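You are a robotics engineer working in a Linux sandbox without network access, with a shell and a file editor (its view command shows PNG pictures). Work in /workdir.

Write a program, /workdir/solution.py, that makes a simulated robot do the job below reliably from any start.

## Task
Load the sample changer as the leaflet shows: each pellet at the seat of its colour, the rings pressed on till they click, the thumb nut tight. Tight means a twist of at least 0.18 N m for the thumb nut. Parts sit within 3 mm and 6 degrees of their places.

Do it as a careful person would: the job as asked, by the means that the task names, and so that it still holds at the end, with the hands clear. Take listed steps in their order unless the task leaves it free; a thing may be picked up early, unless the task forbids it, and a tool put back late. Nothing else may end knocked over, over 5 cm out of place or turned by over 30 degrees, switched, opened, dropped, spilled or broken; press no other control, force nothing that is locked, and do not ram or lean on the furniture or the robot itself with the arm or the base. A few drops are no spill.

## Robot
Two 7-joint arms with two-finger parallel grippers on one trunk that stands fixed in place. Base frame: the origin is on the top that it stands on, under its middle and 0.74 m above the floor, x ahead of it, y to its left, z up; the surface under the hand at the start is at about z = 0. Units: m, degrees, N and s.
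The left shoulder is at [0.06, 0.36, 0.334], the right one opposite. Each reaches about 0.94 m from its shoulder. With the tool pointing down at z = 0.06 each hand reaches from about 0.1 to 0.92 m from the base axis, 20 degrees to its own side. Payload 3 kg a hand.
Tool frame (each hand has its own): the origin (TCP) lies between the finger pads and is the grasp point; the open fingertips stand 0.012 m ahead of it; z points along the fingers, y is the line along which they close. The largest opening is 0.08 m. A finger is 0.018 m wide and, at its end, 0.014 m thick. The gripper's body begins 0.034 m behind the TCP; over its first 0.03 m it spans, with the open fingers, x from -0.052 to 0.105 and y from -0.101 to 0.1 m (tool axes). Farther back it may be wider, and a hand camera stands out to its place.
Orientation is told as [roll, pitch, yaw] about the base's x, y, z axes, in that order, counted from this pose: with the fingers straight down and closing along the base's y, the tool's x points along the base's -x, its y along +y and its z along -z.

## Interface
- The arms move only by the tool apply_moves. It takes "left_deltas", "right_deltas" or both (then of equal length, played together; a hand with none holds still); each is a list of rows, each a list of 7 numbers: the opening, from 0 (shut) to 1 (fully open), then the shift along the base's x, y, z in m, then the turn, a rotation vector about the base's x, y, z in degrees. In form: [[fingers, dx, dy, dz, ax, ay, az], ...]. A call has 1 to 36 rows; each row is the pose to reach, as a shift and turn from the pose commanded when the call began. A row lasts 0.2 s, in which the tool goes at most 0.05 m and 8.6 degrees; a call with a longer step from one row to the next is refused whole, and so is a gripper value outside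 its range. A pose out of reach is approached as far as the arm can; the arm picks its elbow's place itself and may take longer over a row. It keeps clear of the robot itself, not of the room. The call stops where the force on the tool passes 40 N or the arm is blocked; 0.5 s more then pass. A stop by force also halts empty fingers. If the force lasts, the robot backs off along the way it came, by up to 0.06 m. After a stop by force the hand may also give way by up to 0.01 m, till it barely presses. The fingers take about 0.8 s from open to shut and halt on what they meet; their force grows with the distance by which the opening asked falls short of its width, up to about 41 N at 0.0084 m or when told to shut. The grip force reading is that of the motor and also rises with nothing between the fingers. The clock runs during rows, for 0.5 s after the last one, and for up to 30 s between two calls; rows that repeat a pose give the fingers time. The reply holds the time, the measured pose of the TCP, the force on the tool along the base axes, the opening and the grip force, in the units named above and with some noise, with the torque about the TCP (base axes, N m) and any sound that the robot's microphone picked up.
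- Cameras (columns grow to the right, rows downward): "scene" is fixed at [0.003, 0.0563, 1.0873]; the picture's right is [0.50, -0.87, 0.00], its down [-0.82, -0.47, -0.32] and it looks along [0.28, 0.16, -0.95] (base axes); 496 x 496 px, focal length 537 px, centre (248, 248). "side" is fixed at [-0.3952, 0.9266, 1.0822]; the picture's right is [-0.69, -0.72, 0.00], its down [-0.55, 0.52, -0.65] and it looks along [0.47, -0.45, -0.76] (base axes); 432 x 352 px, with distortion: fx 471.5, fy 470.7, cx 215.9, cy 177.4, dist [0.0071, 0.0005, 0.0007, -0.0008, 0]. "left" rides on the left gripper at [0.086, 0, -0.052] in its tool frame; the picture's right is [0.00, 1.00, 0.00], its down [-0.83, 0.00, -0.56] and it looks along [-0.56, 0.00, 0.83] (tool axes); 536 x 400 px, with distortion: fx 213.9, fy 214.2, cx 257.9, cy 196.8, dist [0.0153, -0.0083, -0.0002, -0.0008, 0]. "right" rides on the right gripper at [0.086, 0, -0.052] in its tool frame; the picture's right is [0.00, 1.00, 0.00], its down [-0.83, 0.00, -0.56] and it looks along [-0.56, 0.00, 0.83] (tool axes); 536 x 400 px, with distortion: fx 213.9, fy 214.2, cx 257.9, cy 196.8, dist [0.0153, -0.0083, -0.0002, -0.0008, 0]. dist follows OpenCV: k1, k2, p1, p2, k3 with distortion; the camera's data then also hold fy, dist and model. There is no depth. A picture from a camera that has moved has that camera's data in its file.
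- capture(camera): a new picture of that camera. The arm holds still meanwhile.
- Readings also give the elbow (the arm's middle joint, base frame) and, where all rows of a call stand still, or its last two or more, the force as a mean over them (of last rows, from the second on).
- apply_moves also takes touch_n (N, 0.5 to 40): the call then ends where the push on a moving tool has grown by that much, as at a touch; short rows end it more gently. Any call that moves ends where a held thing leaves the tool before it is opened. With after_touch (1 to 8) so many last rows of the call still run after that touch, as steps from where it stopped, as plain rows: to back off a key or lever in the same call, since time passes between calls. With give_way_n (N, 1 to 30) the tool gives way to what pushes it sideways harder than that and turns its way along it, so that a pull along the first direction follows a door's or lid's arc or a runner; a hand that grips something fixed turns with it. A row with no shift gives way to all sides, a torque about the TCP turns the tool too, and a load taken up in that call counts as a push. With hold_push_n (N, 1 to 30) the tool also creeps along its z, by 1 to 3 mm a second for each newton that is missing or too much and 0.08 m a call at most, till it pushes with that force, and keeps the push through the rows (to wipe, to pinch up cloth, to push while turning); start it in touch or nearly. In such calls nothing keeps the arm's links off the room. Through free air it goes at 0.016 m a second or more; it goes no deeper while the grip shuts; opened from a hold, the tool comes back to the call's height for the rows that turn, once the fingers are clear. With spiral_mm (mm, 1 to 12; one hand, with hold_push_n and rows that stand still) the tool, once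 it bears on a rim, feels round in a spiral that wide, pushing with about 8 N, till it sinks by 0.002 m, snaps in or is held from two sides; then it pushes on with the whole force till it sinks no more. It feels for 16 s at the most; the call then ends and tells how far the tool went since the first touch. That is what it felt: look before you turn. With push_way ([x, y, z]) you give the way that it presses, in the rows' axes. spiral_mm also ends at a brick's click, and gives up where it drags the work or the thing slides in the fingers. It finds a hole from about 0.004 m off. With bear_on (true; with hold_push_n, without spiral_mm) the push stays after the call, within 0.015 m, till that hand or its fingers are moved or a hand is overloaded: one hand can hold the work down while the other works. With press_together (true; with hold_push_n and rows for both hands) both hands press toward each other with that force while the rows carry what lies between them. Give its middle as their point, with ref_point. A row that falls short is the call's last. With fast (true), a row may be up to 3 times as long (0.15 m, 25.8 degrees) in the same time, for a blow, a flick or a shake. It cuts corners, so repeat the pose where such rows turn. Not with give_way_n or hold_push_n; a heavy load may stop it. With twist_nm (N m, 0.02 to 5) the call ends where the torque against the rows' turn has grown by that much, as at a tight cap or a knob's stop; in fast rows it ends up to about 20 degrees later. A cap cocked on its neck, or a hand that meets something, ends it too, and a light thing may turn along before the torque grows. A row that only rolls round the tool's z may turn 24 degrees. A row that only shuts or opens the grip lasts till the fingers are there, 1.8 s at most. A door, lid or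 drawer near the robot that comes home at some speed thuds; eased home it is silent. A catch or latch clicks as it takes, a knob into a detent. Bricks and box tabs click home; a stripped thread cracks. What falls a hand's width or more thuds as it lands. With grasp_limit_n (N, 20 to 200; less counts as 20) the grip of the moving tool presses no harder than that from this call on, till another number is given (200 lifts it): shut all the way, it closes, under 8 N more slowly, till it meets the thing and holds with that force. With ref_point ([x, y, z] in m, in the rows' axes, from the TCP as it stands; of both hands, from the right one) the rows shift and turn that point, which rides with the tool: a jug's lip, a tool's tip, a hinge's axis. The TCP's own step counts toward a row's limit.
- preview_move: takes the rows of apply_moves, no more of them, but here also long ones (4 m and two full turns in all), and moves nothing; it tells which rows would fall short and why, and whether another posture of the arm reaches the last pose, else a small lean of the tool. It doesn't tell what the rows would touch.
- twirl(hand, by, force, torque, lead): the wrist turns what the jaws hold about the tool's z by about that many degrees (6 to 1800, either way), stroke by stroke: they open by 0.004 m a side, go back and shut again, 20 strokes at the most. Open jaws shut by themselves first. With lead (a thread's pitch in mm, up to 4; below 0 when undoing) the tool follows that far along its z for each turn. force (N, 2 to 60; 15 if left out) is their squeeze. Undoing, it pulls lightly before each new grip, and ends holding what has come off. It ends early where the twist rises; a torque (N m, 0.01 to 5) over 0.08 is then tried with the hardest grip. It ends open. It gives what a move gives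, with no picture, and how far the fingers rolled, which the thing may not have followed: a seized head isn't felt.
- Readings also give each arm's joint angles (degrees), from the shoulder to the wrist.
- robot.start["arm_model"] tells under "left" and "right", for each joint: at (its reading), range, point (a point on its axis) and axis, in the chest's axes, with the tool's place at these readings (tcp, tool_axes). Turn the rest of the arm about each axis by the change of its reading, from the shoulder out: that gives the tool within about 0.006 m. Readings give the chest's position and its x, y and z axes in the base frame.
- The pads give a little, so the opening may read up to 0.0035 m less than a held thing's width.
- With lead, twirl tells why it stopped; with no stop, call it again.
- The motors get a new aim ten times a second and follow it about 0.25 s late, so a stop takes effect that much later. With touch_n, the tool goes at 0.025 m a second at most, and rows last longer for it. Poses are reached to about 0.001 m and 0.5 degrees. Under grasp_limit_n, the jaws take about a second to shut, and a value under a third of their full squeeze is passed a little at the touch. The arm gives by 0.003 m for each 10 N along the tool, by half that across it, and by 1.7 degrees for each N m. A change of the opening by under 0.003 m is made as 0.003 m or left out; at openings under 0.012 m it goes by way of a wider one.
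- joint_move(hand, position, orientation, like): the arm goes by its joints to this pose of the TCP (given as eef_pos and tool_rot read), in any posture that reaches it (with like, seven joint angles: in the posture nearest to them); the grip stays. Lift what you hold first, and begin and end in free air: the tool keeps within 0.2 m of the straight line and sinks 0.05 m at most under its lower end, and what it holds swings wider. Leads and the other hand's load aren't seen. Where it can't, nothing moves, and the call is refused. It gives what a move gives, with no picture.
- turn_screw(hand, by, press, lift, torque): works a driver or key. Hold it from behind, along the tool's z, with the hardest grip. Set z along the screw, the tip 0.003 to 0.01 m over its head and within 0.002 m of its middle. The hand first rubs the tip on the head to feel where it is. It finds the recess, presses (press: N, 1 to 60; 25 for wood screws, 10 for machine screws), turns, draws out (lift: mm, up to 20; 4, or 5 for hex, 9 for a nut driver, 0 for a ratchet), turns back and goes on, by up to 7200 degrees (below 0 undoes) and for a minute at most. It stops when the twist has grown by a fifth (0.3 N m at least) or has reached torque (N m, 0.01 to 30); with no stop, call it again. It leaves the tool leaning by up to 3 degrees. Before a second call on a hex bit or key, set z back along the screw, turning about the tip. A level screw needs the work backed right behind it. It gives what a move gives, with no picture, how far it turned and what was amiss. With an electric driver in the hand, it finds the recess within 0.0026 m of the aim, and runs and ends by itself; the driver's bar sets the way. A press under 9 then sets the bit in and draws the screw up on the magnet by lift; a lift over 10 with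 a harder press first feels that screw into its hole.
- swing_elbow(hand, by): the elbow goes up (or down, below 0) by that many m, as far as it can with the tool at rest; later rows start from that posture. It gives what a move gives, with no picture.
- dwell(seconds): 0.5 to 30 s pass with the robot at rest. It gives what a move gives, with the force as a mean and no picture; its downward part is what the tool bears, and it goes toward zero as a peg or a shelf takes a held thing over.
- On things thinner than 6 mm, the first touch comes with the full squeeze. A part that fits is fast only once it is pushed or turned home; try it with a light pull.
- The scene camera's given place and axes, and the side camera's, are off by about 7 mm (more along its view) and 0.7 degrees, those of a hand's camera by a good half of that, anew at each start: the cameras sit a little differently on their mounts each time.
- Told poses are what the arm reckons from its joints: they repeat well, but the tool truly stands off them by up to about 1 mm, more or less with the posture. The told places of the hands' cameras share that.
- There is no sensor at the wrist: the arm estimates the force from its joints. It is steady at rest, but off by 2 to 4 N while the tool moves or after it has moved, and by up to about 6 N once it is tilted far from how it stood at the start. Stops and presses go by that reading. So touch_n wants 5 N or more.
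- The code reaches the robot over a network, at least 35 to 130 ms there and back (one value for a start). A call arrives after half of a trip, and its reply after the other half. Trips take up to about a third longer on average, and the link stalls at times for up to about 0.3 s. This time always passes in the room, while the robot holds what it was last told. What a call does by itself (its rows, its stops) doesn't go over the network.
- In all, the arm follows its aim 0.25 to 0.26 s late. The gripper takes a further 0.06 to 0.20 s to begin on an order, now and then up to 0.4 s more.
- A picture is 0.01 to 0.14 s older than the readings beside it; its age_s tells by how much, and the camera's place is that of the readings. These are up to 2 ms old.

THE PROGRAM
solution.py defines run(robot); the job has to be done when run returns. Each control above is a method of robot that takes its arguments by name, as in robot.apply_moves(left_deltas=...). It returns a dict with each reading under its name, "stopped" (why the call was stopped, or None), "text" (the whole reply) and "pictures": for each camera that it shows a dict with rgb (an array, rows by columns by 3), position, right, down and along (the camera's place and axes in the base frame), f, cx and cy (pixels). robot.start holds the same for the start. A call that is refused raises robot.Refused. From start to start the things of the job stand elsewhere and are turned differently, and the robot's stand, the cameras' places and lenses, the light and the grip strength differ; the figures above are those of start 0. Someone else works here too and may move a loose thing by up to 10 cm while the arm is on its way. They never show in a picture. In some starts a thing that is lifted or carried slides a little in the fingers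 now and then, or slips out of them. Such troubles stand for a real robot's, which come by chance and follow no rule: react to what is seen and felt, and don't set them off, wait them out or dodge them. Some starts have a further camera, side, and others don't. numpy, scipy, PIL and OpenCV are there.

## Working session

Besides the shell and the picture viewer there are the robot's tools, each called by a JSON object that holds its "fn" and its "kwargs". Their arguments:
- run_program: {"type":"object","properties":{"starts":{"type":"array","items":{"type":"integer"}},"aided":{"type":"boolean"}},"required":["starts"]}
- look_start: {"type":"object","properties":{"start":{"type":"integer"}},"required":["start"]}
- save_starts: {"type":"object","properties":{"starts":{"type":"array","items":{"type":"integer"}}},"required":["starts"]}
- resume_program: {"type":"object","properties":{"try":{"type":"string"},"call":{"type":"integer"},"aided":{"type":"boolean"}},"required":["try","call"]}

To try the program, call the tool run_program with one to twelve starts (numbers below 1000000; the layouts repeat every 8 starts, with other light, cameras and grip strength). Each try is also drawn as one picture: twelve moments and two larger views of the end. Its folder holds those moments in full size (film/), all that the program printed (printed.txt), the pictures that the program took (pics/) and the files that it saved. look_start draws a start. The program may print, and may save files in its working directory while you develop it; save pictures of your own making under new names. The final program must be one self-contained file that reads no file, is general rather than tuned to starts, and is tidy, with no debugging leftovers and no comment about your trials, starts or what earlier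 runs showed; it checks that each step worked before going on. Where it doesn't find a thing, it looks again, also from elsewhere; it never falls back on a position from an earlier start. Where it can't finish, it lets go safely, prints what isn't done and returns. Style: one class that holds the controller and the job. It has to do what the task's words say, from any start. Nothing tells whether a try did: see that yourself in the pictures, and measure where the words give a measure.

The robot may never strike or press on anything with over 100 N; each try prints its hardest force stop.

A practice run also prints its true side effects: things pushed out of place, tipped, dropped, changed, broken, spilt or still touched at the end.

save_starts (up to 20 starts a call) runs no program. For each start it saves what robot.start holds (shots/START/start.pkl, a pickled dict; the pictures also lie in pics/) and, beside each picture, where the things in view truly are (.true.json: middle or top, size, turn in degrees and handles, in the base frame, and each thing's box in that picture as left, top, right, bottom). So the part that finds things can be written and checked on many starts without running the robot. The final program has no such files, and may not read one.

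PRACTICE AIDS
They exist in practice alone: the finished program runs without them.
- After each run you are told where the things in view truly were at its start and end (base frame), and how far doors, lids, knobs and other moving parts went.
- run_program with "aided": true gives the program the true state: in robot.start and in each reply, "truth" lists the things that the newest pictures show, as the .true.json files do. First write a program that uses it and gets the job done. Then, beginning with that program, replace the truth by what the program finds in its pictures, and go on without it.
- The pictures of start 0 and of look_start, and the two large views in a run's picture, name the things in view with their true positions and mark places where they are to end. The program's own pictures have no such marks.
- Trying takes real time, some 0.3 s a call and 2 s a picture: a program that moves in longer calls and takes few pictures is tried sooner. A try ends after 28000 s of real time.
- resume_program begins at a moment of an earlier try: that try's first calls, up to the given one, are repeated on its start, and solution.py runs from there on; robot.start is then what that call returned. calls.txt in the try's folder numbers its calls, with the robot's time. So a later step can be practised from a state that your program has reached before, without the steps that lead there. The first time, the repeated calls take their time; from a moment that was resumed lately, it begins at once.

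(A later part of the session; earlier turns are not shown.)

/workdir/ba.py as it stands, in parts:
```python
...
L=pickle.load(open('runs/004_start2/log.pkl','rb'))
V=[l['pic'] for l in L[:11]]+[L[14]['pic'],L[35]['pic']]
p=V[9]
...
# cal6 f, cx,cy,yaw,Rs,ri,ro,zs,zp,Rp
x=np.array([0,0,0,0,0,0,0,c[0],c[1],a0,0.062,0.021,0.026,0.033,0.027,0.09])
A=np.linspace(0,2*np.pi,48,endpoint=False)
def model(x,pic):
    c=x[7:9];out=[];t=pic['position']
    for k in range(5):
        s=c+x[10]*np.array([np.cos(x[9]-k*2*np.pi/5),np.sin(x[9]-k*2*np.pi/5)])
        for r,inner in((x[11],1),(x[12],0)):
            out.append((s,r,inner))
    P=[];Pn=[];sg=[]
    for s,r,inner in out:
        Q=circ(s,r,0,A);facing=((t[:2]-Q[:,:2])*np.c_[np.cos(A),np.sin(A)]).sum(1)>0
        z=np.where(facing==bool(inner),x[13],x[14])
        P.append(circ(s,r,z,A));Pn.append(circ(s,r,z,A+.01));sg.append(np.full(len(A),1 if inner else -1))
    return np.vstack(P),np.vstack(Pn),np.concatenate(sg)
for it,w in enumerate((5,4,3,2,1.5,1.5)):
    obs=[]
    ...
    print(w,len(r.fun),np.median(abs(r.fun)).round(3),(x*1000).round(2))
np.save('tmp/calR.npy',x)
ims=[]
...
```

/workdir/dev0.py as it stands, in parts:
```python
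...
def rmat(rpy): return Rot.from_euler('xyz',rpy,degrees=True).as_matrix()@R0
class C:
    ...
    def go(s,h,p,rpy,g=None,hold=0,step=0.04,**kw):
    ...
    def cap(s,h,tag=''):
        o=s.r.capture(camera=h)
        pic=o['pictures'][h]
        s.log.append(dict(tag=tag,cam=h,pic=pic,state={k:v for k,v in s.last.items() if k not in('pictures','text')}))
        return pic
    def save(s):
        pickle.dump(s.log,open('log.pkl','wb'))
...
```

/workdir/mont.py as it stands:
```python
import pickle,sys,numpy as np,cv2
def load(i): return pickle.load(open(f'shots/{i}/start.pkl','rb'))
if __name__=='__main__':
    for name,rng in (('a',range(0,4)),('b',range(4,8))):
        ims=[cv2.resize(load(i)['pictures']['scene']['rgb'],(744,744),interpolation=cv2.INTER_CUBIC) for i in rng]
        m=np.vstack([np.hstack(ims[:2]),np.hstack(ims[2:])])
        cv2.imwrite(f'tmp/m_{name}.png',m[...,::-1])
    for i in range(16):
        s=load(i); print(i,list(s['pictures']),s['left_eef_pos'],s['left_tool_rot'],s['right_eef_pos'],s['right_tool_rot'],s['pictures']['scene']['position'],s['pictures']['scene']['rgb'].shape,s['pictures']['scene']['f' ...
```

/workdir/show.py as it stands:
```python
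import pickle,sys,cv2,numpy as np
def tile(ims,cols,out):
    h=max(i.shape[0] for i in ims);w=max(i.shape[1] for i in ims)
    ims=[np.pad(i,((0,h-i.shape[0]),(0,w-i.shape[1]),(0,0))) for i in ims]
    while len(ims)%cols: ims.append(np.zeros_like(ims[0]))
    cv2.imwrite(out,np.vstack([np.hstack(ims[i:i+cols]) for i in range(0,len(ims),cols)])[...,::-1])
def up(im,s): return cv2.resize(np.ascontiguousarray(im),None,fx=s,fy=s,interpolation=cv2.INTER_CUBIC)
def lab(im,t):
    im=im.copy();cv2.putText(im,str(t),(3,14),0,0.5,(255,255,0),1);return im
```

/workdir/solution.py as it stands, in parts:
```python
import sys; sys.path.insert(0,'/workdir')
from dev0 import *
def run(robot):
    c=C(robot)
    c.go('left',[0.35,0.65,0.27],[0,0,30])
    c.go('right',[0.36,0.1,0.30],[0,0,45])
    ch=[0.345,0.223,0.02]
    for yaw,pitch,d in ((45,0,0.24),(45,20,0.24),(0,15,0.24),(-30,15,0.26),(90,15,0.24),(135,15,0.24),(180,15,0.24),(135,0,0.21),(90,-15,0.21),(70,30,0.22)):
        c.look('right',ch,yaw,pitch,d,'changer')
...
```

View /workdir/tmp/a.png

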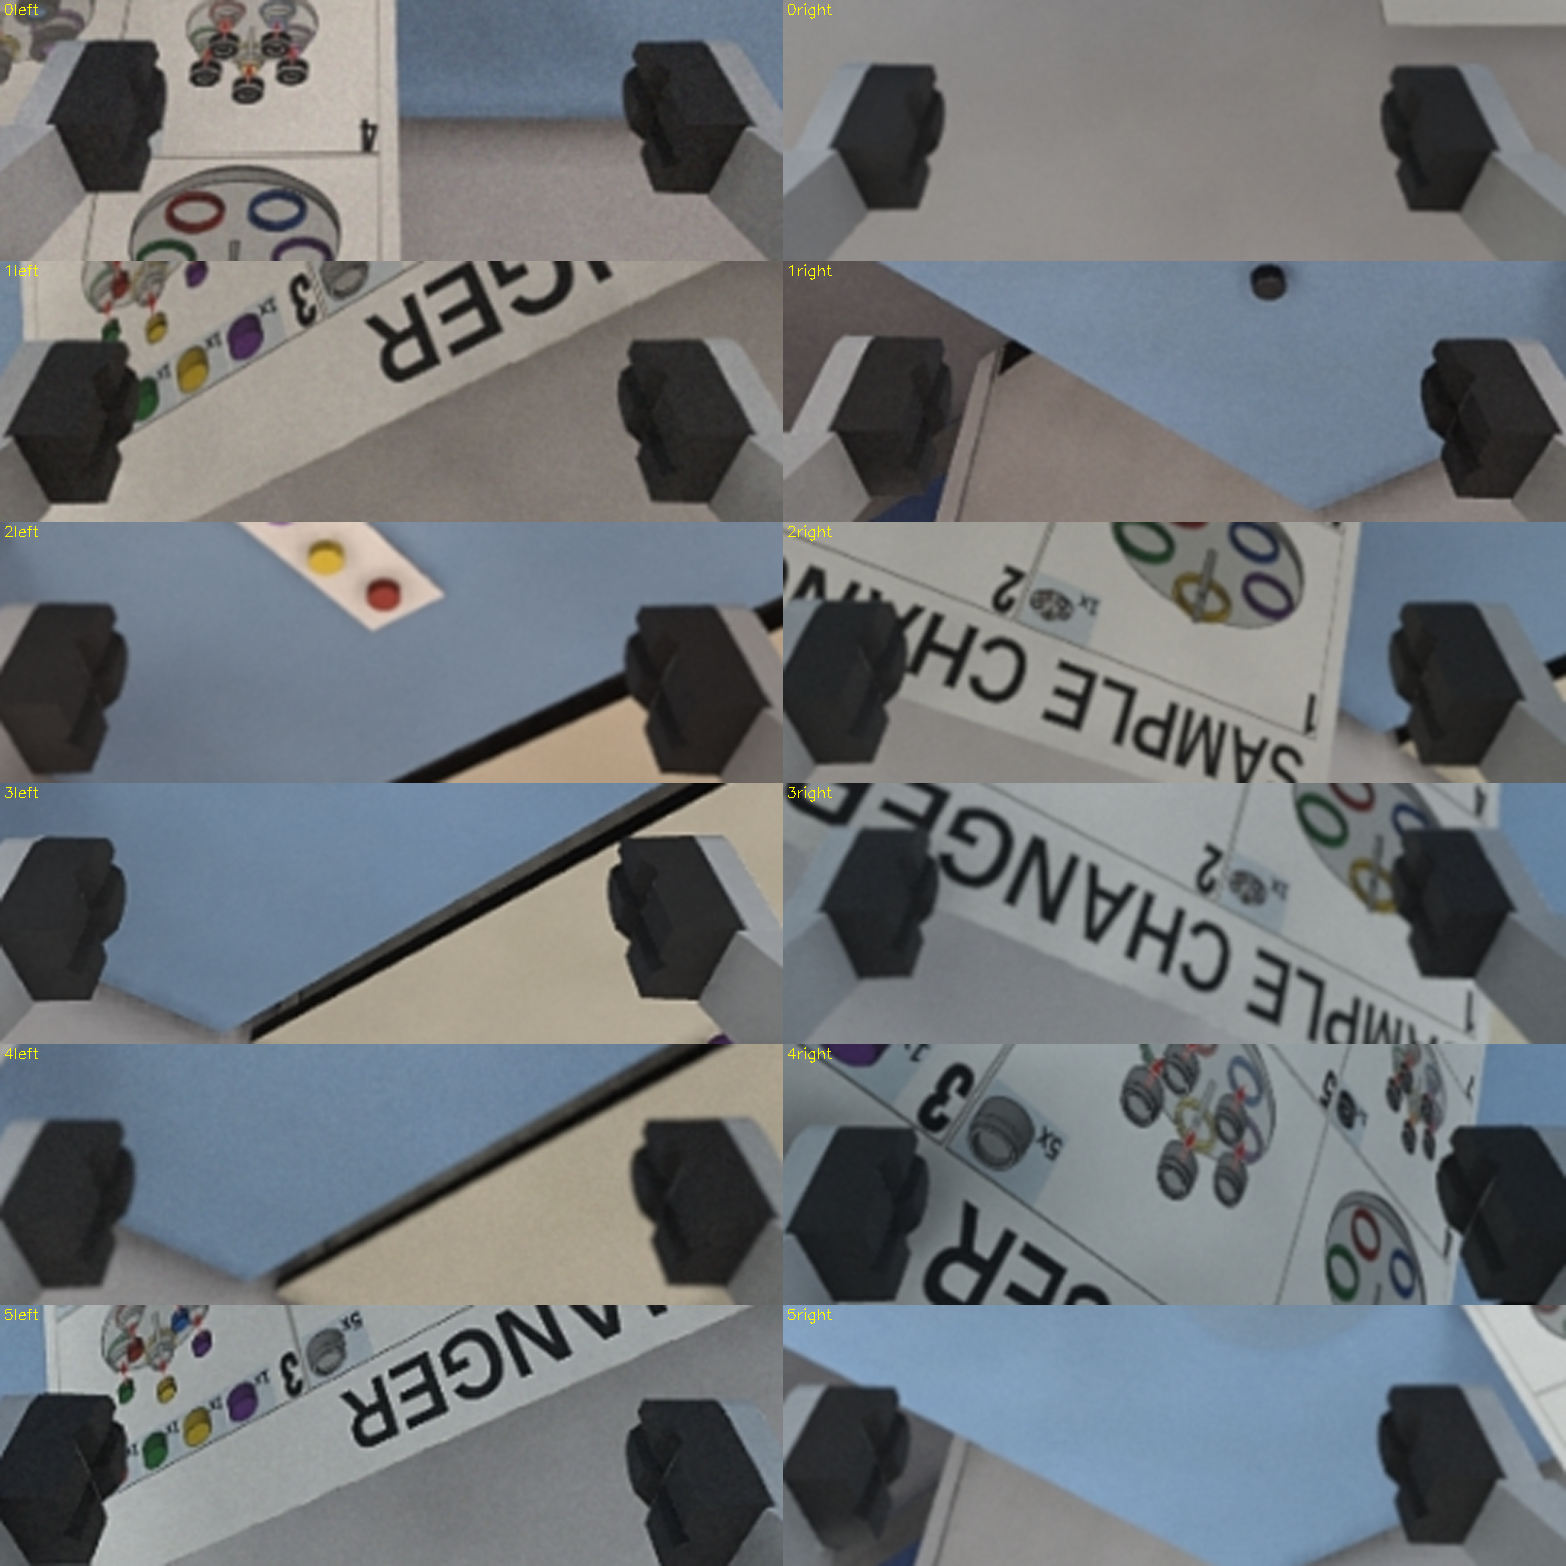

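```bash
cd /workdir; cat > chk2.py <<'E'
from off import *
from dev0 import rmat
L=pickle.load(open('runs/004_start2/log.pkl','rb'))
for i,l in enumerate(L):
    h=l['cam']
    if h=='scene' or i%2: continue
    s=l['state'];p=l['pic'];R=rmat(s[h+'_tool_rot'])
    Rc=R.T@np.array([p['right'],p['down'],p['along']]).T
    print(i,h,s[h+'_eef_pos'],s[h+'_tool_rot'],((R.T@(p['position']-s[h+'_eef_pos']))*1000).round(1),(p['position']-s[h+'_eef_pos']-R@[0.0865,0,-0.0523]).round(4)*1000,Rc[:,2].round(4),p['age_s'])
E
python3 chk2.py
```

```text
0 right [0.3107, 0.1892, 0.1671] [0.2, 0.0, 45.0] [ 86.2  -1.  -51.8] [ 0.9 -0.5 -0.5] [-0.563  -0.0025  0.8265] 0.115
2 right [0.3372, 0.2234, 0.175] [-0.2, 14.9, 0.0] [ 85.7  -0.6 -52.1] [ 0.7 -0.6 -0.4] [-5.631e-01 -3.000e-04  8.263e-01] 0.113
4 right [0.3449, 0.2143, 0.1753] [0.0, 15.0, 90.0] [ 86.8  -1.  -51.6] [ 1.  -0.5 -0.6] [-0.561  -0.0019  0.8278] 0.103
6 right [0.3531, 0.2233, 0.1748] [0.0, 15.2, 179.8] [ 87.4   0.6 -51.9] [ 0.9 -0.6 -0.1] [-5.610e-01  6.000e-04  8.279e-01] 0.132
8 right [0.3453, 0.1611, 0.1298] [0.0, -14.8, 89.8] [ 86.6  -1.  -51.9] [ 1.  -0.  -0.4] [-5.611e-01 -4.000e-04  8.277e-01] 0.128
10 right [0.2034, 0.1476, 0.0675] [0.2, 20.0, 150.1] [ 87.4  -0.  -51.4] [ 1.1 -0.6 -0.5] [-5.618e-01 -3.000e-04  8.272e-01] 0.13
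12 right [0.2278, 0.1335, 0.0646] [-0.1, -0.1, 149.8] [ 87.4  -0.2 -52.1] [ 0.9 -0.3 -0.2] [-0.5616 -0.      0.8274] 0.129
14 right [0.2582, 0.1096, 0.0777] [0.0, 19.9, 149.8] [ 87.1  -0.3 -51.4] [ 0.9 -0.1 -0.6] [-5.614e-01  2.000e-04  8.275e-01] 0.126
16 right [0.2828, 0.0951, 0.0646] [0.0, 0.2, 150.1] [ 87.4  -0.2 -52. ] [ 0.9 -0.3 -0.3] [-5.613e-01 -7.000e-04  8.276e-01] 0.114
18 right [0.1508, -0.0131, 0.0667] [0.1, 19.9, 149.9] [ 87.5  -0.2 -51.6] [ 1.1 -0.4 -0.3] [-5.612e-01  8.000e-04  8.277e-01] 0.108
20 right [0.1758, -0.0272, 0.0639] [0.0, 0.0, 149.7] [ 87.6  -0.3 -52.1] [ 1.1 -0.4 -0.2] [-0.5613 -0.      0.8277] 0.106
22 right [0.3008, -0.0999, 0.1998] [0.0, -0.2, 149.8] [ 87.1  -0.2 -51.9] [ 0.6 -0.1 -0.4] [-5.594e-01 -5.000e-04  8.289e-01] 0.133
24 right [0.2505, -0.2002, 0.0995] [0.3, -30.3, 129.7] [ 87.2  -0.6 -52.2] [ 0.8 -0.  -0.4] [-5.612e-01 -1.000e-04  8.276e-01] 0.109
26 left [0.5724, 0.6791, 0.0682] [-0.2, 19.7, 29.7] [ 86.6   0.3 -52.7] [-0.1  0.3  0.4] [-0.5622 -0.0016  0.827 ] 0.131
28 left [0.5479, 0.6655, 0.0601] [-0.1, 0.0, 29.9] [ 86.3   0.3 -53.1] [0.  0.3 0.8] [-0.5626 -0.002   0.8268] 0.109
30 left [0.5476, 0.6651, 0.0202] [-0.1, 0.0, 29.9] [ 86.2   0.5 -52.9] [0.  0.5 0.6] [-0.5626 -0.0017  0.8267] 0.132
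32 left [0.5476, 0.6649, 0.2001] [-0.1, 0.0, 29.9] [ 86.2   0.5 -53. ] [0.  0.5 0.7] [-0.5627 -0.0019  0.8266] 0.116
34 left [0.5476, 0.6649, 0.2] [-0.1, 0.0, 29.9] [ 86.2   0.5 -53.1] [0.  0.6 0.8] [-0.5628 -0.0018  0.8266] 0.123
36 right [0.3302, 0.0203, 0.2207] [0.0, -50.2, 90.1] [ 86.9  -0.9 -52.1] [ 0.9 -0.1 -0.4] [-5.623e-01 -5.000e-04  8.269e-01] 0.114
38 right [0.3302, 0.0203, 0.2207] [0.0, -50.2, 90.1] [ 86.9  -0.9 -52.1] [ 0.9 -0.1 -0.4] [-5.623e-01 -5.000e-04  8.269e-01] 0.115
```

```bash
cd /workdir; python3 - <<'E'
s=open('ba.py').read()
s=s.replace("V=[l['pic'] for l in L[:11]]+[L[14]['pic'],L[35]['pic']]","""
import sys
CAM=np.array([[0,1,0],[-0.8271,0,-0.5620],[-0.5620,0,0.8271]]).T
for l in L:
    if l['cam']=='scene': continue
    p=l['pic'];R=np.array([p['right'],p['down'],p['along']]).T@CAM.T
    if sys.argv[1]=='1': p['position']=l['state'][l['cam']+'_eef_pos']+R@[0.0865,0,-0.052]
V=[l['pic'] for l in L[:11]]+[L[14]['pic'],L[35]['pic']]""")
s=s.replace("1 if inner else -1","-1 if inner else 1").replace("0.062,0.021,0.026,0.033,0.027","0.061,0.0203,0.0255,0.035,0.0305").replace("np.save('tmp/calR.npy',x)","").replace("(5,4,3,2,1.5,1.5)","(4,3,2,1.5)")
s=s.replace("from off import *","from off import *\nnp.set_printoptions(suppress=True,linewidth=200)")
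open('ba2.py','w').write(s)
E
python3 ba2.py 0 | tail -2; echo; python3 ba2.py 1 | tail -2
```

```text
1.5 5477 0.171 [  0.65  -1.45   0.82   1.05  -0.97  -3.9    0.   346.2  222.96 937.16  61.    20.24  25.47  34.87  30.54  90.  ]
475 0.15; 458 0.16; 473 0.14; 480 0.12; 480 0.12; 469 0.13; 470 0.19; 467 0.17; 480 0.23; 442 0.19; 162 0.35; 142 0.3; 478 0.36; 
1.5 5477 0.165 [  0.79  -0.94   0.85   2.86  -2.03  -2.98   0.   345.22 223.48 935.98  61.    20.25  25.47  35.01  30.66  90.  ]
475 0.16; 458 0.16; 473 0.14; 480 0.13; 480 0.11; 469 0.11; 470 0.16; 467 0.18; 480 0.26; 442 0.19; 163 0.26; 141 0.3; 478 0.34; 
```

```bash
cd /workdir; cat > solution.py <<'E'
import sys; sys.path.insert(0,'/workdir')
from dev0 import *
CH=np.array([0.3452,0.2234])
def seat(k): a=0.936-k*2*np.pi/5; return CH+0.061*np.array([np.cos(a),np.sin(a)])
def pick(c,h,p,z,yaw,dia,tag,up=0.14):
    g=min(1,(dia+0.016)/0.08)
    c.go(h,[*p,up],[0,0,yaw],g=g)
    c.go(h,[*p,z+0.035],[0,0,yaw],hold=2); c.cap(h,tag+' over')
    c.go(h,[*p,z],[0,0,yaw],step=0.012,hold=2); c.cap(h,tag+' down')
    c.go(h,[*p,z],[0,0,yaw],g=0,hold=2); c.cap(h,tag+' shut')
    c.go(h,[*p,up],[0,0,yaw],hold=2); c.cap(h,tag+' up')
def put(c,h,p,z,yaw,dia,tag,over=0.012,touch=8,rel=True):
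    c.go(h,[*p,max(0.14,z+over+0.02)],[0,0,yaw],hold=2); c.cap(h,tag+' high')
    c.go(h,[*p,z+over],[0,0,yaw],hold=2); c.cap(h,tag+' above')
    c.go(h,[*p,z-0.004],[0,0,yaw],step=0.003,touch_n=touch); c.cap(h,tag+' in')
    print('expected z',z)
    if rel: release(c,h,yaw,dia,tag)
def release(c,h,yaw,dia,tag):
    p=c.p[h].copy()
    c.go(h,p,[0,0,yaw],g=(dia+0.012)/0.08,hold=2); c.cap(h,tag+' open')
    c.go(h,[p[0],p[1],p[2]+0.04],[0,0,yaw],hold=2); c.cap(h,tag+' left')
    c.go(h,[p[0],p[1],0.15],[0,0,yaw])
def run(robot):
    c=C(robot)
    try:
        c.go('right',[0.35,-0.3,0.3],[0,0,45])
        pick(c,'left',[0.458,0.541],0.0185,0,0.04,'cup')
        put(c,'left',seat(0),0.0185+0.03,54-45,0.04,'cup')
        pick(c,'left',[0.469,0.46],0.0185,0,0.04,'cup')
        put(c,'left',seat(1)+[0.0015,0],0.0185+0.03,-18,0.04,'cup')
        pick(c,'left',[0.595,0.45],0.024,30,0.026,'pellet')
        put(c,'left',seat(0),0.018+0.045,54-45,0.026,'pellet')
        pick(c,'left',[0.645,0.479],0.024,30,0.026,'pellet')
        put(c,'left',seat(1)+[0.0015,0],0.018+0.045,-18,0.026,'pellet')
        c.go('left',[0.35,0.65,0.27],[0,0,30])
        c.go('right',[0.25,0.05,0.2],[0,0,150])
        pick(c,'right',[0.2286,0.1331],0.016,150,0.042,'ring')
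        put(c,'right',seat(1),0.016+0.0435,162,0.042,'ring',over=0.02,rel=False)
        p=c.p['right'].copy()
        for k in range(1,9):
            c.go('right',p-[0,0,0.0015*k],[0,0,162],hold=2)
            if c.last['stopped'] or c.last['right_ft_force'][2]>30: break
        c.cap('right','ring pressed')
        c.go('right',np.r_[p[:2],c.last['right_eef_pos'][2]],[0,0,162],hold=2)
        release(c,'right',162,0.042,'ring')
        pick(c,'right',[0.2836,0.0951],0.032,150,0.022,'spacer')
        put(c,'right',CH,0.062,126,0.022,'spacer',over=0.068)
        pick(c,'right',[0.177,-0.0273],0.018,150,0.031,'cover')
        put(c,'right',CH,0.082,126,0.031,'cover',over=0.035)
        c.go('right',[0.2,-0.1,0.15],[0,0,150])
        pick(c,'right',[0.0505,-0.1037],0.016,180,0.03,'nut')
        c.go('right',[0.2,-0.1,0.15],[0,0,150])
        put(c,'right',CH,0.098,126,0.03,'nut',over=0.02,rel=False)
    finally:
        c.save()
E
```

```text
(no output)
```

{"fn": "run_program", "kwargs": {"starts": [2]}}

```text
start 2: the program ran to its end; ended at 169 s after 167 calls; force stops 0; side effects: changer is still touched; picture: runs/005_start2/film.png
truly, at the start (base frame, m): sample changer middle [0.345, 0.223, 0.046], turned -144.0 degrees; sample cup middle [0.279, 0.385, 0.01], turned -133.0 degrees; blue pellet middle [0.555, 0.409, 0.012], turned -142.0 degrees; sample cup middle [0.351, 0.442, 0.01], turned -100.0 degrees; red pellet middle [0.685, 0.52, 0.012], turned -142.0 degrees; sample cup middle [0.458, 0.541, 0.01], turned -124.0 degrees; green pellet middle [0.505, 0.38, 0.012], turned -142.0 degrees; sample cup middle [0.469, 0.46, 0.01], turned -114.0 degrees; yellow pellet middle [0.645, 0.479, 0.012], turned -142.0 degrees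; sample cup middle [0.548, 0.665, 0.01], turned -141.0 degrees; purple pellet middle [0.595, 0.45, 0.012], turned -142.0 degrees; white spacer middle [0.283, 0.095, 0.017], turned -148.0 degrees; dust cover middle [0.176, -0.028, 0.009], turned -135.0 degrees; snap ring middle [0.148, 0.212, 0.008], turned 163.0 degrees; snap ring middle [0.228, 0.133, 0.008], turned 149.0 degrees; snap ring middle [0.096, 0.124, 0.008], turned 114.0 degrees
truly, at the end (base frame, m): sample changer middle [0.345, 0.223, 0.046], turned -144.0 degrees; sample cup middle [0.279, 0.385, 0.01], turned -133.0 degrees; blue pellet middle [0.555, 0.409, 0.012], turned -142.0 degrees; sample cup middle [0.351, 0.442, 0.01], turned -100.0 degrees; red pellet middle [0.685, 0.52, 0.012], turned -142.0 degrees; sample cup middle [0.381, 0.272, 0.04], turned -115.0 degrees; green pellet middle [0.505, 0.38, 0.012], turned -142.0 degrees; sample cup middle [0.403, 0.205, 0.04], turned -132.0 degrees; yellow pellet middle [0.403, 0.205, 0.052], turned 170.0 degrees; sample cup middle [0.548, 0.665, 0.01], turned -141.0 degrees; purple pellet middle [0.382, 0.272, 0.052], turned -163.0 degrees; white spacer middle [0.345, 0.223, 0.047], turned -171.0 degrees; dust cover middle [0.345, 0.224, 0.073], turned -159.0 degrees; snap ring middle [0.148, 0.212, 0.008], turned 163.0 degrees; snap ring middle [0.403, 0.205, 0.052], turned 161.0 degrees; snap ring middle [0.096, 0.124, 0.008], turned 114.0 degrees
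-63.7, 173.7, -56.5, 37.9, -50.3]   {'right hand out of reach, approached as far as the arm can': "row 1 (row 1: the arm would meet the robot's body; short by 0.037 m and 5.0 degrees)", 'hardest press of base, trunk or arm so far': '87 N', 'stops so far': 2}
GO right [ 0.0505 -0.1037  0.14  ] [0, 0, 180] real 0.53
  t 160.0 [0.1448, -0.0963, 0.1307] [0.3, 0.5, 159.5] F [2.1, 1.7, -0.3] T [-0.07, 0.18, 0.13] w 0.0 20.8 q [118.2, -34.1, -63.7, 173.7, -56.5, 37.9, -50.3]   {'right hand out of reach, approached as far as the arm can': "row 1 (row 1: the arm would meet the robot's body; short by 0.032 m and 7.0 degrees)", 'hardest press of base, trunk or arm so far': '87 N', 'stops so far': 2}
GO right [ 0.2  -0.1   0.15] [0, 0, 150] real 0.83
  t 161.9 [0.1732, -0.0984, 0.1404] [-0.1, 0.3, 155.0] F [0.0, 1.1, 0.4] T [-0.09, -0.04, 0.03] w 0.0 21.1 q [111.5, -34.9, -61.1, 172.9, -53.6, 38.9, -53.0] STOP stopped in row 2 (right hand): the arm was blocked (forearm on something outside); the commanded pose is now the measured one {'the right forearm leant on something, up to 61 N': '', 'hardest press of base, trunk or arm so far': '87 N', 'stops so far': 3, 'stopped in row 2 (right hand)': 'the arm was blocked (forearm on something outside); the commanded pose is now the measured one'}
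GO right [0.3452 0.2234 0.14  ] [0, 0, 126] real 1.62
  t 165.5 [0.3451, 0.2225, 0.1396] [0.1, 0.1, 126.0] F [0.8, 1.1, -1.8] T [-0.02, 0.07, 0.14] w 0.0 20.7 q [105.4, 42.7, -47.5, 102.5, 38.8, 52.8, -85.3]   {'hardest press of base, trunk or arm so far': '87 N', 'stops so far': 3}
GO right [0.3452 0.2234 0.118 ] [0, 0, 126] real 0.64
  t 166.8 [0.345, 0.2231, 0.1185] [0.0, 0.2, 126.0] F [-0.1, 0.8, 0.0] T [-0.03, -0.09, 0.23] w 0.0 21.3 q [104.1, 44.4, -45.5, 102.3, 39.9, 50.9, -85.8]   {'hardest press of base, trunk or arm so far': '87 N', 'stops so far': 3}
GO right [0.3452 0.2234 0.094 ] [0, 0, 126] real 1.37
  t 169.1 [0.3452, 0.2233, 0.1038] [0.1, 0.2, 126.0] F [-0.8, 1.0, 0.9] T [-0.07, 0.01, 0.18] w 0.0 21.2 q [102.9, 45.6, -44.0, 102.1, 40.5, 49.6, -86.1] STOP stopped in row 8 (right hand): the force on the tool changed by as much as was asked; the commanded pose now lies on the row's line, as far along as the tool got {'hardest press of base, trunk or arm so far': '87 N', 'stops so far': 3, 'stopped in row 8 (right hand)': "the force on the tool changed by as much as was asked; the commanded pose now lies on the row's line, as far along as the tool got"}
expected z 0.098
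```

```bash
cd /workdir; cat > pp.py <<'E'
import sys,re
t=open(sys.argv[1]).read()
t=re.sub(r" real [0-9.]+\n ","",t)
t=re.sub(r"stopped in row \d+ \((left|right) hand\): the force on the tool changed[^{]*","TOUCH ",t)
t=re.sub(r"'stopped in row \d+ \((left|right) hand\)': \"the force on the tool changed[^\"]*\"","",t)
t=re.sub(r" T \[[^\]]*\]","",t)
if len(sys.argv)<3: t=re.sub(r" q \[[^\]]*\]","",t)
print(t.replace(', ',' '))
E
python3 pp.py runs/005_start2/printed.txt | awk 'NR<=16 || (NR>=23&&NR<=25) || (NR>=31 && NR<=37) || (NR>=47 && NR<=49)|| (NR>=56 && NR<=104)' | cut -c1-260 | grep -v "0.15 *\] " | grep -v "0.14 *\] "
```

```text
GO right [ 0.35 -0.3   0.3 ] [0 0 45] t 3.0 [0.3497 -0.3003 0.2998] [0.3 -0.4 45.3] F [1.2 1.2 -0.4] w 0.0801 0.1   {}
GO left [0.458  0.541  0.0535] [0 0 0] t 6.0 [0.4576 0.5411 0.0534] [0.0 0.0 0.0] F [1.5 -0.6 0.4] w 0.056 0.1   {}
GO left [0.458  0.541  0.0185] [0 0 0] t 7.7 [0.4576 0.5406 0.0184] [0.0 0.0 0.0] F [0.8 0.8 1.3] w 0.056 0.1   {}
GO left [0.458  0.541  0.0185] [0 0 0] t 9.9 [0.4576 0.5407 0.0185] [0.0 0.0 0.0] F [0.7 0.7 1.3] w 0.0389 29.4   {}
GO left [0.3814 0.2725 0.0605] [0 0 9] t 15.8 [0.3808 0.2722 0.0608] [0.0 -0.1 9.1] F [1.6 1.0 -1.7] w 0.0389 28.4   {}
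GO left [0.3814 0.2725 0.0445] [0 0 9] t 17.8 [0.3811 0.272 0.0484] [0.0 -0.1 9.1] F [0.1 0.8 1.6] w 0.0389 28.7 STOP TOUCH {}
expected z 0.0485
GO left [0.3811 0.272  0.0484] [0 0 9] t 19.1 [0.3811 0.272 0.0483] [0.0 -0.1 9.1] F [0.8 0.5 1.0] w 0.0518 0.1   {}
GO left [0.3811 0.272  0.0884] [0 0 9] t 20.6 [0.3812 0.2726 0.0881] [0.0 -0.1 9.1] F [2.3 -0.3 -1.8] w 0.0518 0.1   {}
GO left [0.469  0.46   0.0535] [0 0 0] t 26.6 [0.4691 0.461 0.0537] [0.1 0.1 0.0] F [1.3 -0.9 0.3] w 0.0557 0.0   {}
GO left [0.469  0.46   0.0185] [0 0 0] t 28.3 [0.4689 0.4607 0.0187] [0.1 0.1 0.0] F [1.2 0.5 -0.6] w 0.0557 0.0   {}
GO left [0.4057 0.205  0.0547] [0 0 -18] t 38.7 [0.4049 0.2051 0.0548] [-0.1 0.0 -18.1] F [2.1 -0.1 0.1] w 0.0521 0.0   {}
GO left [0.4057 0.205  0.0947] [0 0 -18] t 40.2 [0.4047 0.205 0.0948] [-0.1 0.0 -18.1] F [1.5 -1.0 -2.2] w 0.0521 0.0   {}
GO left [0.3814 0.2725 0.075 ] [0 0 9] t 54.4 [0.3805 0.2725 0.0748] [0.0 0.2 8.8] F [2.0 -0.3 0.6] w 0.0241 29.0   {}
GO left [0.3814 0.2725 0.059 ] [0 0 9] t 56.4 [0.3806 0.2718 0.0639] [0.1 0.2 8.8] F [0.9 0.0 0.9] w 0.0241 28.8 STOP TOUCH {}
expected z 0.063
GO left [0.3806 0.2718 0.0639] [0 0 9] t 57.7 [0.3806 0.272 0.0639] [0.0 -0.1 9.2] F [1.9 -0.1 -0.8] w 0.0381 0.1   {}
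GO left [0.3806 0.2718 0.1039] [0 0 9] t 59.1 [0.3801 0.2722 0.1034] [0.0 -0.1 9.2] F [1.3 0.6 -1.3] w 0.0381 0.0   {}
GO left [0.4043 0.2048 0.0677] [0 0 -18] t 77.0 [0.4043 0.2049 0.0676] [-0.3 0.0 -18.0] F [1.7 0.0 -0.8] w 0.0381 0.0   {}
GO left [0.4043 0.2048 0.1077] [0 0 -18] t 78.3 [0.4052 0.2044 0.108] [-0.3 0.0 -17.9] F [1.9 -1.2 -2.8] w 0.0381 0.0   {}
GO right [0.4031 0.2042 0.0795] [0 0 162] t 97.9 [0.4034 0.204 0.0798] [0.1 -0.2 162.3] F [0.3 0.5 0.0] w 0.0417 29.0   {}
GO right [0.4031 0.2042 0.0555] [0 0 162] t 100.5 [0.4035 0.2044 0.0611] [0.1 -0.2 162.3] F [0.0 0.7 1.3] w 0.0417 29.2 STOP TOUCH {}
expected z 0.0595
GO right [0.4035 0.2044 0.0596] [0 0 162] t 101.8 [0.4036 0.2045 0.061] [0.1 -0.2 161.8] F [-0.1 1.1 3.2] w 0.0417 28.6   {}
GO right [0.4035 0.2044 0.0581] [0 0 162] t 103.0 [0.4037 0.2046 0.061] [0.0 -0.2 161.8] F [-0.4 1.5 6.6] w 0.0417 28.7   {}
GO right [0.4035 0.2044 0.0566] [0 0 162] t 104.2 [0.4037 0.2049 0.0608] [0.0 -0.2 161.8] F [-1.2 -1.9 8.3] w 0.0417 28.9   {}
GO right [0.4035 0.2044 0.0551] [0 0 162] t 105.4 [0.4038 0.2051 0.0601] [-0.4 0.3 161.9] F [-2.6 -5.6 19.8] w 0.0417 29.1   {}
GO right [0.4035 0.2044 0.0536] [0 0 162] t 106.6 [0.4032 0.205 0.0587] [-0.1 0.1 161.9] F [-5.2 -8.8 30.3] w 0.0417 28.9   {'heard': 'snap'}
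GO right [0.4035 0.2044 0.0587] [0 0 162] t 107.9 [0.4032 0.205 0.0587] [0.0 0.0 162.3] F [-4.5 -4.7 30.8] w 0.0417 29.0   {}
GO right [0.4035 0.2044 0.0587] [0 0 162] t 110.4 [0.403 0.2048 0.0588] [0.0 0.0 162.3] F [0.8 0.4 -0.9] w 0.0538 0.0   {}
GO right [0.4035 0.2044 0.0987] [0 0 162] t 111.9 [0.4029 0.2024 0.0845] [0.5 0.1 162.3] F [1.4 2.7 0.3] w 0.0538 0.1   {}
GO right [0.2836 0.0951 0.067 ] [0 0 150] t 116.0 [0.2837 0.0951 0.0668] [0.1 -0.3 149.7] F [1.1 0.9 0.0] w 0.0378 0.0   {}
GO right [0.3452 0.2234 0.13  ] [0 0 126] t 124.3 [0.3449 0.2237 0.1297] [0.0 -0.2 125.8] F [0.6 0.4 0.1] w 0.021 29.1   {}
GO right [0.3452 0.2234 0.058 ] [0 0 126] t 126.2 [0.3451 0.2241 0.1211] [-0.1 -0.2 125.8] F [-0.2 0.8 0.0] w 0.021 29.3 STOP TOUCH {}
expected z 0.062
GO right [0.3451 0.2241 0.1211] [0 0 126] t 127.5 [0.3451 0.2241 0.1211] [0.0 -0.2 125.8] F [-0.2 0.7 0.1] w 0.0342 0.1   {}
GO right [0.3451 0.2241 0.1611] [0 0 126] t 128.8 [0.3456 0.2229 0.1617] [0.2 0.1 126.3] F [0.7 0.3 -0.1] w 0.0342 0.1   {}
GO right [ 0.177  -0.0273  0.053 ] [0 0 150] t 133.7 [0.1772 -0.0282 0.0526] [0.2 0.0 150.0] F [0.9 0.3 0.0] w 0.047 0.1   {}
GO right [ 0.177  -0.0273  0.018 ] [0 0 150] t 135.4 [0.1772 -0.0282 0.0179] [0.2 0.0 150.0] F [0.5 1.8 1.0] w 0.047 0.1   {}
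GO right [ 0.177  -0.0273  0.018 ] [0 0 150] t 136.9 [0.1772 -0.0281 0.0179] [0.1 0.0 150.0] F [1.6 0.7 4.2] w 0.0305 28.6   {}
GO right [0.3452 0.2234 0.117 ] [0 0 126] t 142.8 [0.3456 0.2227 0.1167] [0.2 0.0 126.1] F [0.5 0.2 -0.1] w 0.0305 29.1   {}
GO right [0.3452 0.2234 0.078 ] [0 0 126] t 146.5 [0.3455 0.2235 0.082] [0.1 0.0 126.1] F [-0.6 2.2 2.1] w 0.0305 28.2 STOP TOUCH {}
expected z 0.082
GO right [0.3455 0.2235 0.082 ] [0 0 126] t 147.9 [0.3455 0.2235 0.0819] [0.1 0.0 126.2] F [-0.4 2.2 1.5] w 0.0426 0.0   {}
GO right [0.3455 0.2235 0.122 ] [0 0 126] t 149.2 [0.3452 0.2229 0.1221] [0.1 0.0 126.1] F [0.6 1.2 1.0] w 0.0426 0.0   {}
GO right [ 0.0505 -0.1037  0.051 ] [0 0 180] t 156.3 [0.1576 -0.095 0.1458] [0.3 0.6 156.8] F [1.3 0.9 0.2] w 0.0456 0.1 STOP stopped in row 2 (right hand): the arm was blocked (forearm on something outside); the commanded pose is now the measured one {'right 
GO right [ 0.0505 -0.1037  0.016 ] [0 0 180] t 157.7 [0.1453 -0.0964 0.1306] [0.3 0.6 159.5] F [1.3 1.3 1.0] w 0.0456 0.0   {'right hand out of reach approached as far as the arm can': "row 3 (row 3: the arm would meet the robot's body; short by 0.014 m and 2.
GO right [ 0.0505 -0.1037  0.016 ] [0 0 180] t 159.1 [0.1448 -0.0963 0.1306] [0.3 0.5 159.5] F [2.0 1.6 -0.2] w 0.0 20.6   {'right hand out of reach approached as far as the arm can': "row 1 (row 1: the arm would meet the robot's body; short by 0.037 m and 5.0
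GO right [0.3452 0.2234 0.118 ] [0 0 126] t 166.8 [0.345 0.2231 0.1185] [0.0 0.2 126.0] F [-0.1 0.8 0.0] w 0.0 21.3   {'hardest press of base trunk or arm so far': '87 N' 'stops so far': 3}
GO right [0.3452 0.2234 0.094 ] [0 0 126] t 169.1 [0.3452 0.2233 0.1038] [0.1 0.2 126.0] F [-0.8 1.0 0.9] w 0.0 21.2 STOP TOUCH {'hardest press of base trunk or arm so far': '87 N' 'stops so far': 3 }
expected z 0.098
```

```bash
cd /workdir; python3 pp.py runs/005_start2/printed.txt q | grep -E "t (3[5-9]|7[4-6]|11[1-3]|15[0-6])\." | cut -c1-520
```

```text
GO left [0.4046 0.2042 0.0605] [0 0 -18] t 35.9 [0.4043 0.2053 0.0605] [-0.1 0.0 -18.1] F [2.1 0.4 -1.5] w 0.0392 28.8 q [-6.0 11.9 24.4 158.2 -23.8 11.9 23.2]   {}
GO left [0.4046 0.2042 0.0445] [0 0 -18] t 37.4 [0.4057 0.205 0.0547] [-0.1 0.0 -18.1] F [0.8 -0.4 2.3] w 0.0392 28.8 q [-4.2 13.4 22.1 157.5 -26.2 11.2 25.0] STOP TOUCH {}
GO left [0.4057 0.205  0.0547] [0 0 -18] t 38.7 [0.4049 0.2051 0.0548] [-0.1 0.0 -18.1] F [2.1 -0.1 0.1] w 0.0521 0.0 q [-4.2 13.3 22.1 157.7 -26.3 11.1 25.1]   {}
GO left [0.4046 0.2042 0.075 ] [0 0 -18] t 74.1 [0.4046 0.2048 0.0748] [0.1 0.1 -18.0] F [0.9 0.1 0.3] w 0.0241 28.4 q [-13.3 9.2 32.7 158.8 -20.8 14.4 21.3]   {}
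GO left [0.4046 0.2042 0.059 ] [0 0 -18] t 75.7 [0.4043 0.2048 0.0677] [0.2 0.1 -17.9] F [1.6 0.1 -0.4] w 0.0241 28.9 q [-11.5 10.8 30.1 158.3 -24.3 13.6 23.9] STOP TOUCH {}
GO right [0.4035 0.2044 0.0987] [0 0 162] t 111.9 [0.4029 0.2024 0.0845] [0.5 0.1 162.3] F [1.4 2.7 0.3] w 0.0538 0.1 q [61.2 38.3 -2.8 101.3 2.3 40.8 -105.0]   {}
GO right [0.4035 0.2044 0.15  ] [0 0 162] t 113.0 [0.4038 0.2038 0.15] [0.1 -0.2 161.9] F [1.3 1.2 -1.3] w 0.0538 0.2 q [60.4 31.7 -2.0 101.5 1.7 47.0 -104.4]   {}
GO right [0.3455 0.2235 0.15  ] [0 0 126] t 150.1 [0.3451 0.2226 0.15] [0.1 0.0 126.1] F [0.8 1.8 0.1] w 0.0426 0.0 q [68.7 30.0 -5.2 104.5 3.7 45.8 -64.5]   {}
GO right [ 0.2  -0.1   0.15] [0 0 150] t 153.4 [0.2001 -0.1008 0.1504] [0.3 0.0 150.3] F [0.0 0.4 -0.5] w 0.0426 0.0 q [86.3 -25.5 -33.0 173.6 -26.9 31.3 -70.9]   {}
GO right [ 0.0505 -0.1037  0.14  ] [0 0 180] t 154.7 [0.1656 -0.1024 0.1471] [0.1 0.4 157.0] F [0.5 0.7 1.0] w 0.0456 0.0 q [110.1 -37.8 -58.5 173.9 -52.8 41.6 -54.5] STOP stopped in row 3 (right hand): the arm was blocked (forearm on something outside); the commanded pose is now the measured one {'right hand out of reach approached as far as the arm can': "row 2 (row 2: the arm would meet the robot's body; short by 0.033 m and 7.0 degrees)" 'the right forearm leant on something up to 101 N': '' 'hardest press of b
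GO right [ 0.0505 -0.1037  0.051 ] [0 0 180] t 156.3 [0.1576 -0.095 0.1458] [0.3 0.6 156.8] F [1.3 0.9 0.2] w 0.0456 0.1 q [113.0 -36.1 -58.5 173.2 -51.9 40.6 -52.5] STOP stopped in row 2 (right hand): the arm was blocked (forearm on something outside); the commanded pose is now the measured one {'right hand out of reach approached as far as the arm can': "row 1 (row 1: the arm would meet the robot's body; short by 0.031 m and 5.0 degrees)" 'the right forearm leant on something up to 41 N': '' 'hardest press of bas
```

View /workdir/runs/005_start2/film.png

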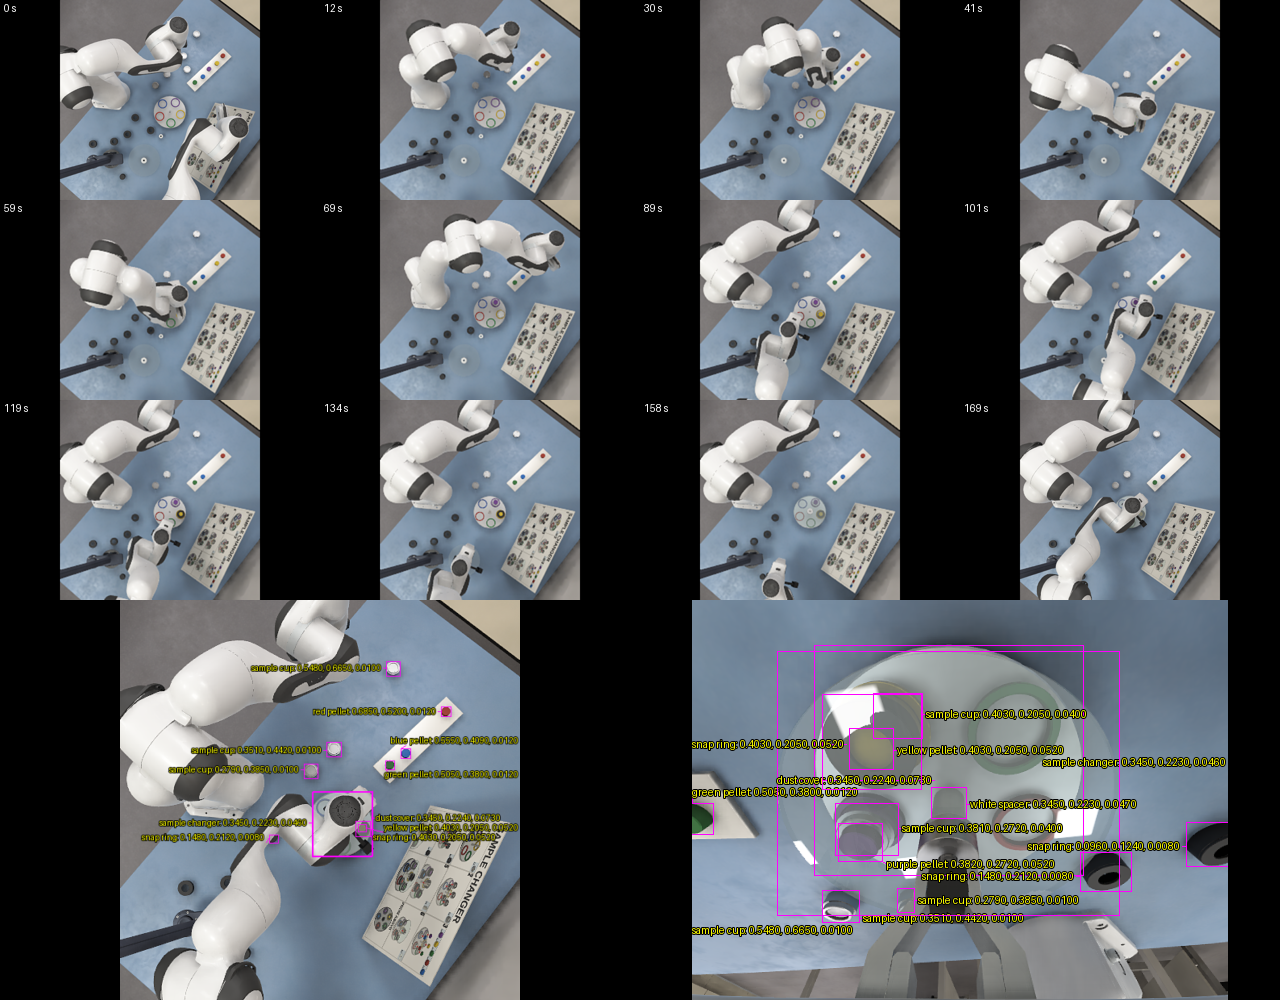

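```bash
cd /workdir; cat > k0.py <<'E'
import numpy as np
from scipy.spatial.transform import Rotation as Rot
from mont import load
np.set_printoptions(suppress=True,linewidth=200,precision=4)
def zero_model(m):
    P=np.array(m['point']);A=np.array(m['axis']);A/=np.linalg.norm(A,axis=1)[:,None];t=np.array(m['tcp']);X=np.array(m['tool_axes']).T
    for i in range(7):
        R=Rot.from_rotvec(-A[i]*np.radians(m['at'][i])).as_matrix()
        P[i+1:]=(P[i+1:]-P[i])@R.T+P[i];A[i+1:]=A[i+1:]@R.T;t=R@(t-P[i])+P[i];X=R@X
    return P,A,t,X
if __name__=='__main__':
  for i in (0,1):
    for h in('left','right'):
        P,A,t,X=zero_model(load(i)['arm_model'][h]);print(h);print(np.c_[P,A] if i==0 else '');print(t,X.ravel())
E
python3 k0.py
cat > solution.py <<'E'
import sys; sys.path.insert(0,'/workdir')
from dev0 import *
def run(robot):
    c=C(robot)
    c.go('left',[0.35,0.65,0.3],[0,0,30])
    c.go('right',[0.36,0.0,0.32],[0,0,90])
    c.go('right',[0.34,0.0,0.2],[0,0,180],hold=2);c.cap('right')
    c.go('right',[0.34,0.0,0.25],[0,-40,180],hold=2);c.cap('right')
    c.go('right',[0.34,0.0,0.45],[0,-60,180],hold=2);c.cap('right')
    c.go('right',[0.3,-0.15,0.45],[0,-60,140],hold=2);c.cap('right')
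    c.go('right',[0.25,-0.15,0.1],[0,-30,130],hold=2);c.cap('right')
    c.go('right',[0.26,0.1,0.12],[0,-25,200],hold=2);c.cap('right')
    c.go('right',[0.3,0.1,0.3],[0,-40,200],hold=2);c.cap('right')
    c.go('right',[0.3,0.0,0.3],[0,0,90],hold=2)
    c.go('right',[0.4,-0.5,0.3],[0,0,0],hold=2)
    c.cap('scene');c.cap('side')
    c.save()
E
```

```text
left
[[ 0.06    0.36    0.      0.      0.     -1.    ]
 [ 0.06    0.36    0.     -0.0001  1.      0.    ]
 [ 0.0601  0.36    0.316  -0.0001  0.     -1.    ]
 [ 0.1426  0.36    0.316  -0.0001  1.     -0.    ]
 [ 0.0601  0.3601  0.7    -0.0001  0.     -1.    ]
 [ 0.0601  0.3601  0.7    -0.0002  1.     -0.    ]
 [-0.0278  0.36    0.807  -0.0001 -0.     -1.    ]]
[-0.0279  0.36    0.907 ] [ 1.     -0.0002  0.0001  0.0002  1.      0.     -0.0001 -0.      1.    ]
right
[[ 0.06   -0.36    0.      0.      0.      1.    ]
 [ 0.06   -0.36    0.      0.      1.      0.    ]
 [ 0.06   -0.36    0.316  -0.     -0.      1.    ]
 [ 0.1425 -0.3601  0.3161  0.0001  1.      0.    ]
 [ 0.06   -0.36    0.7001  0.     -0.      1.    ]
 [ 0.06   -0.36    0.7001  0.0001  1.      0.0001]
 [-0.0279 -0.36    0.8071 -0.0001 -0.      1.    ]]
[-0.028  -0.36    0.9071] [ 1.      0.0001 -0.0001 -0.0001  1.     -0.      0.0001  0.      1.    ]
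left

[-0.0279  0.3601  0.907 ] [ 1.      0.0001  0.     -0.0001  1.      0.     -0.     -0.      1.    ]
right

[-0.0281 -0.3599  0.907 ] [ 1.      0.0001 -0.0001 -0.0001  1.      0.0001  0.0001 -0.0001  1.    ]
```

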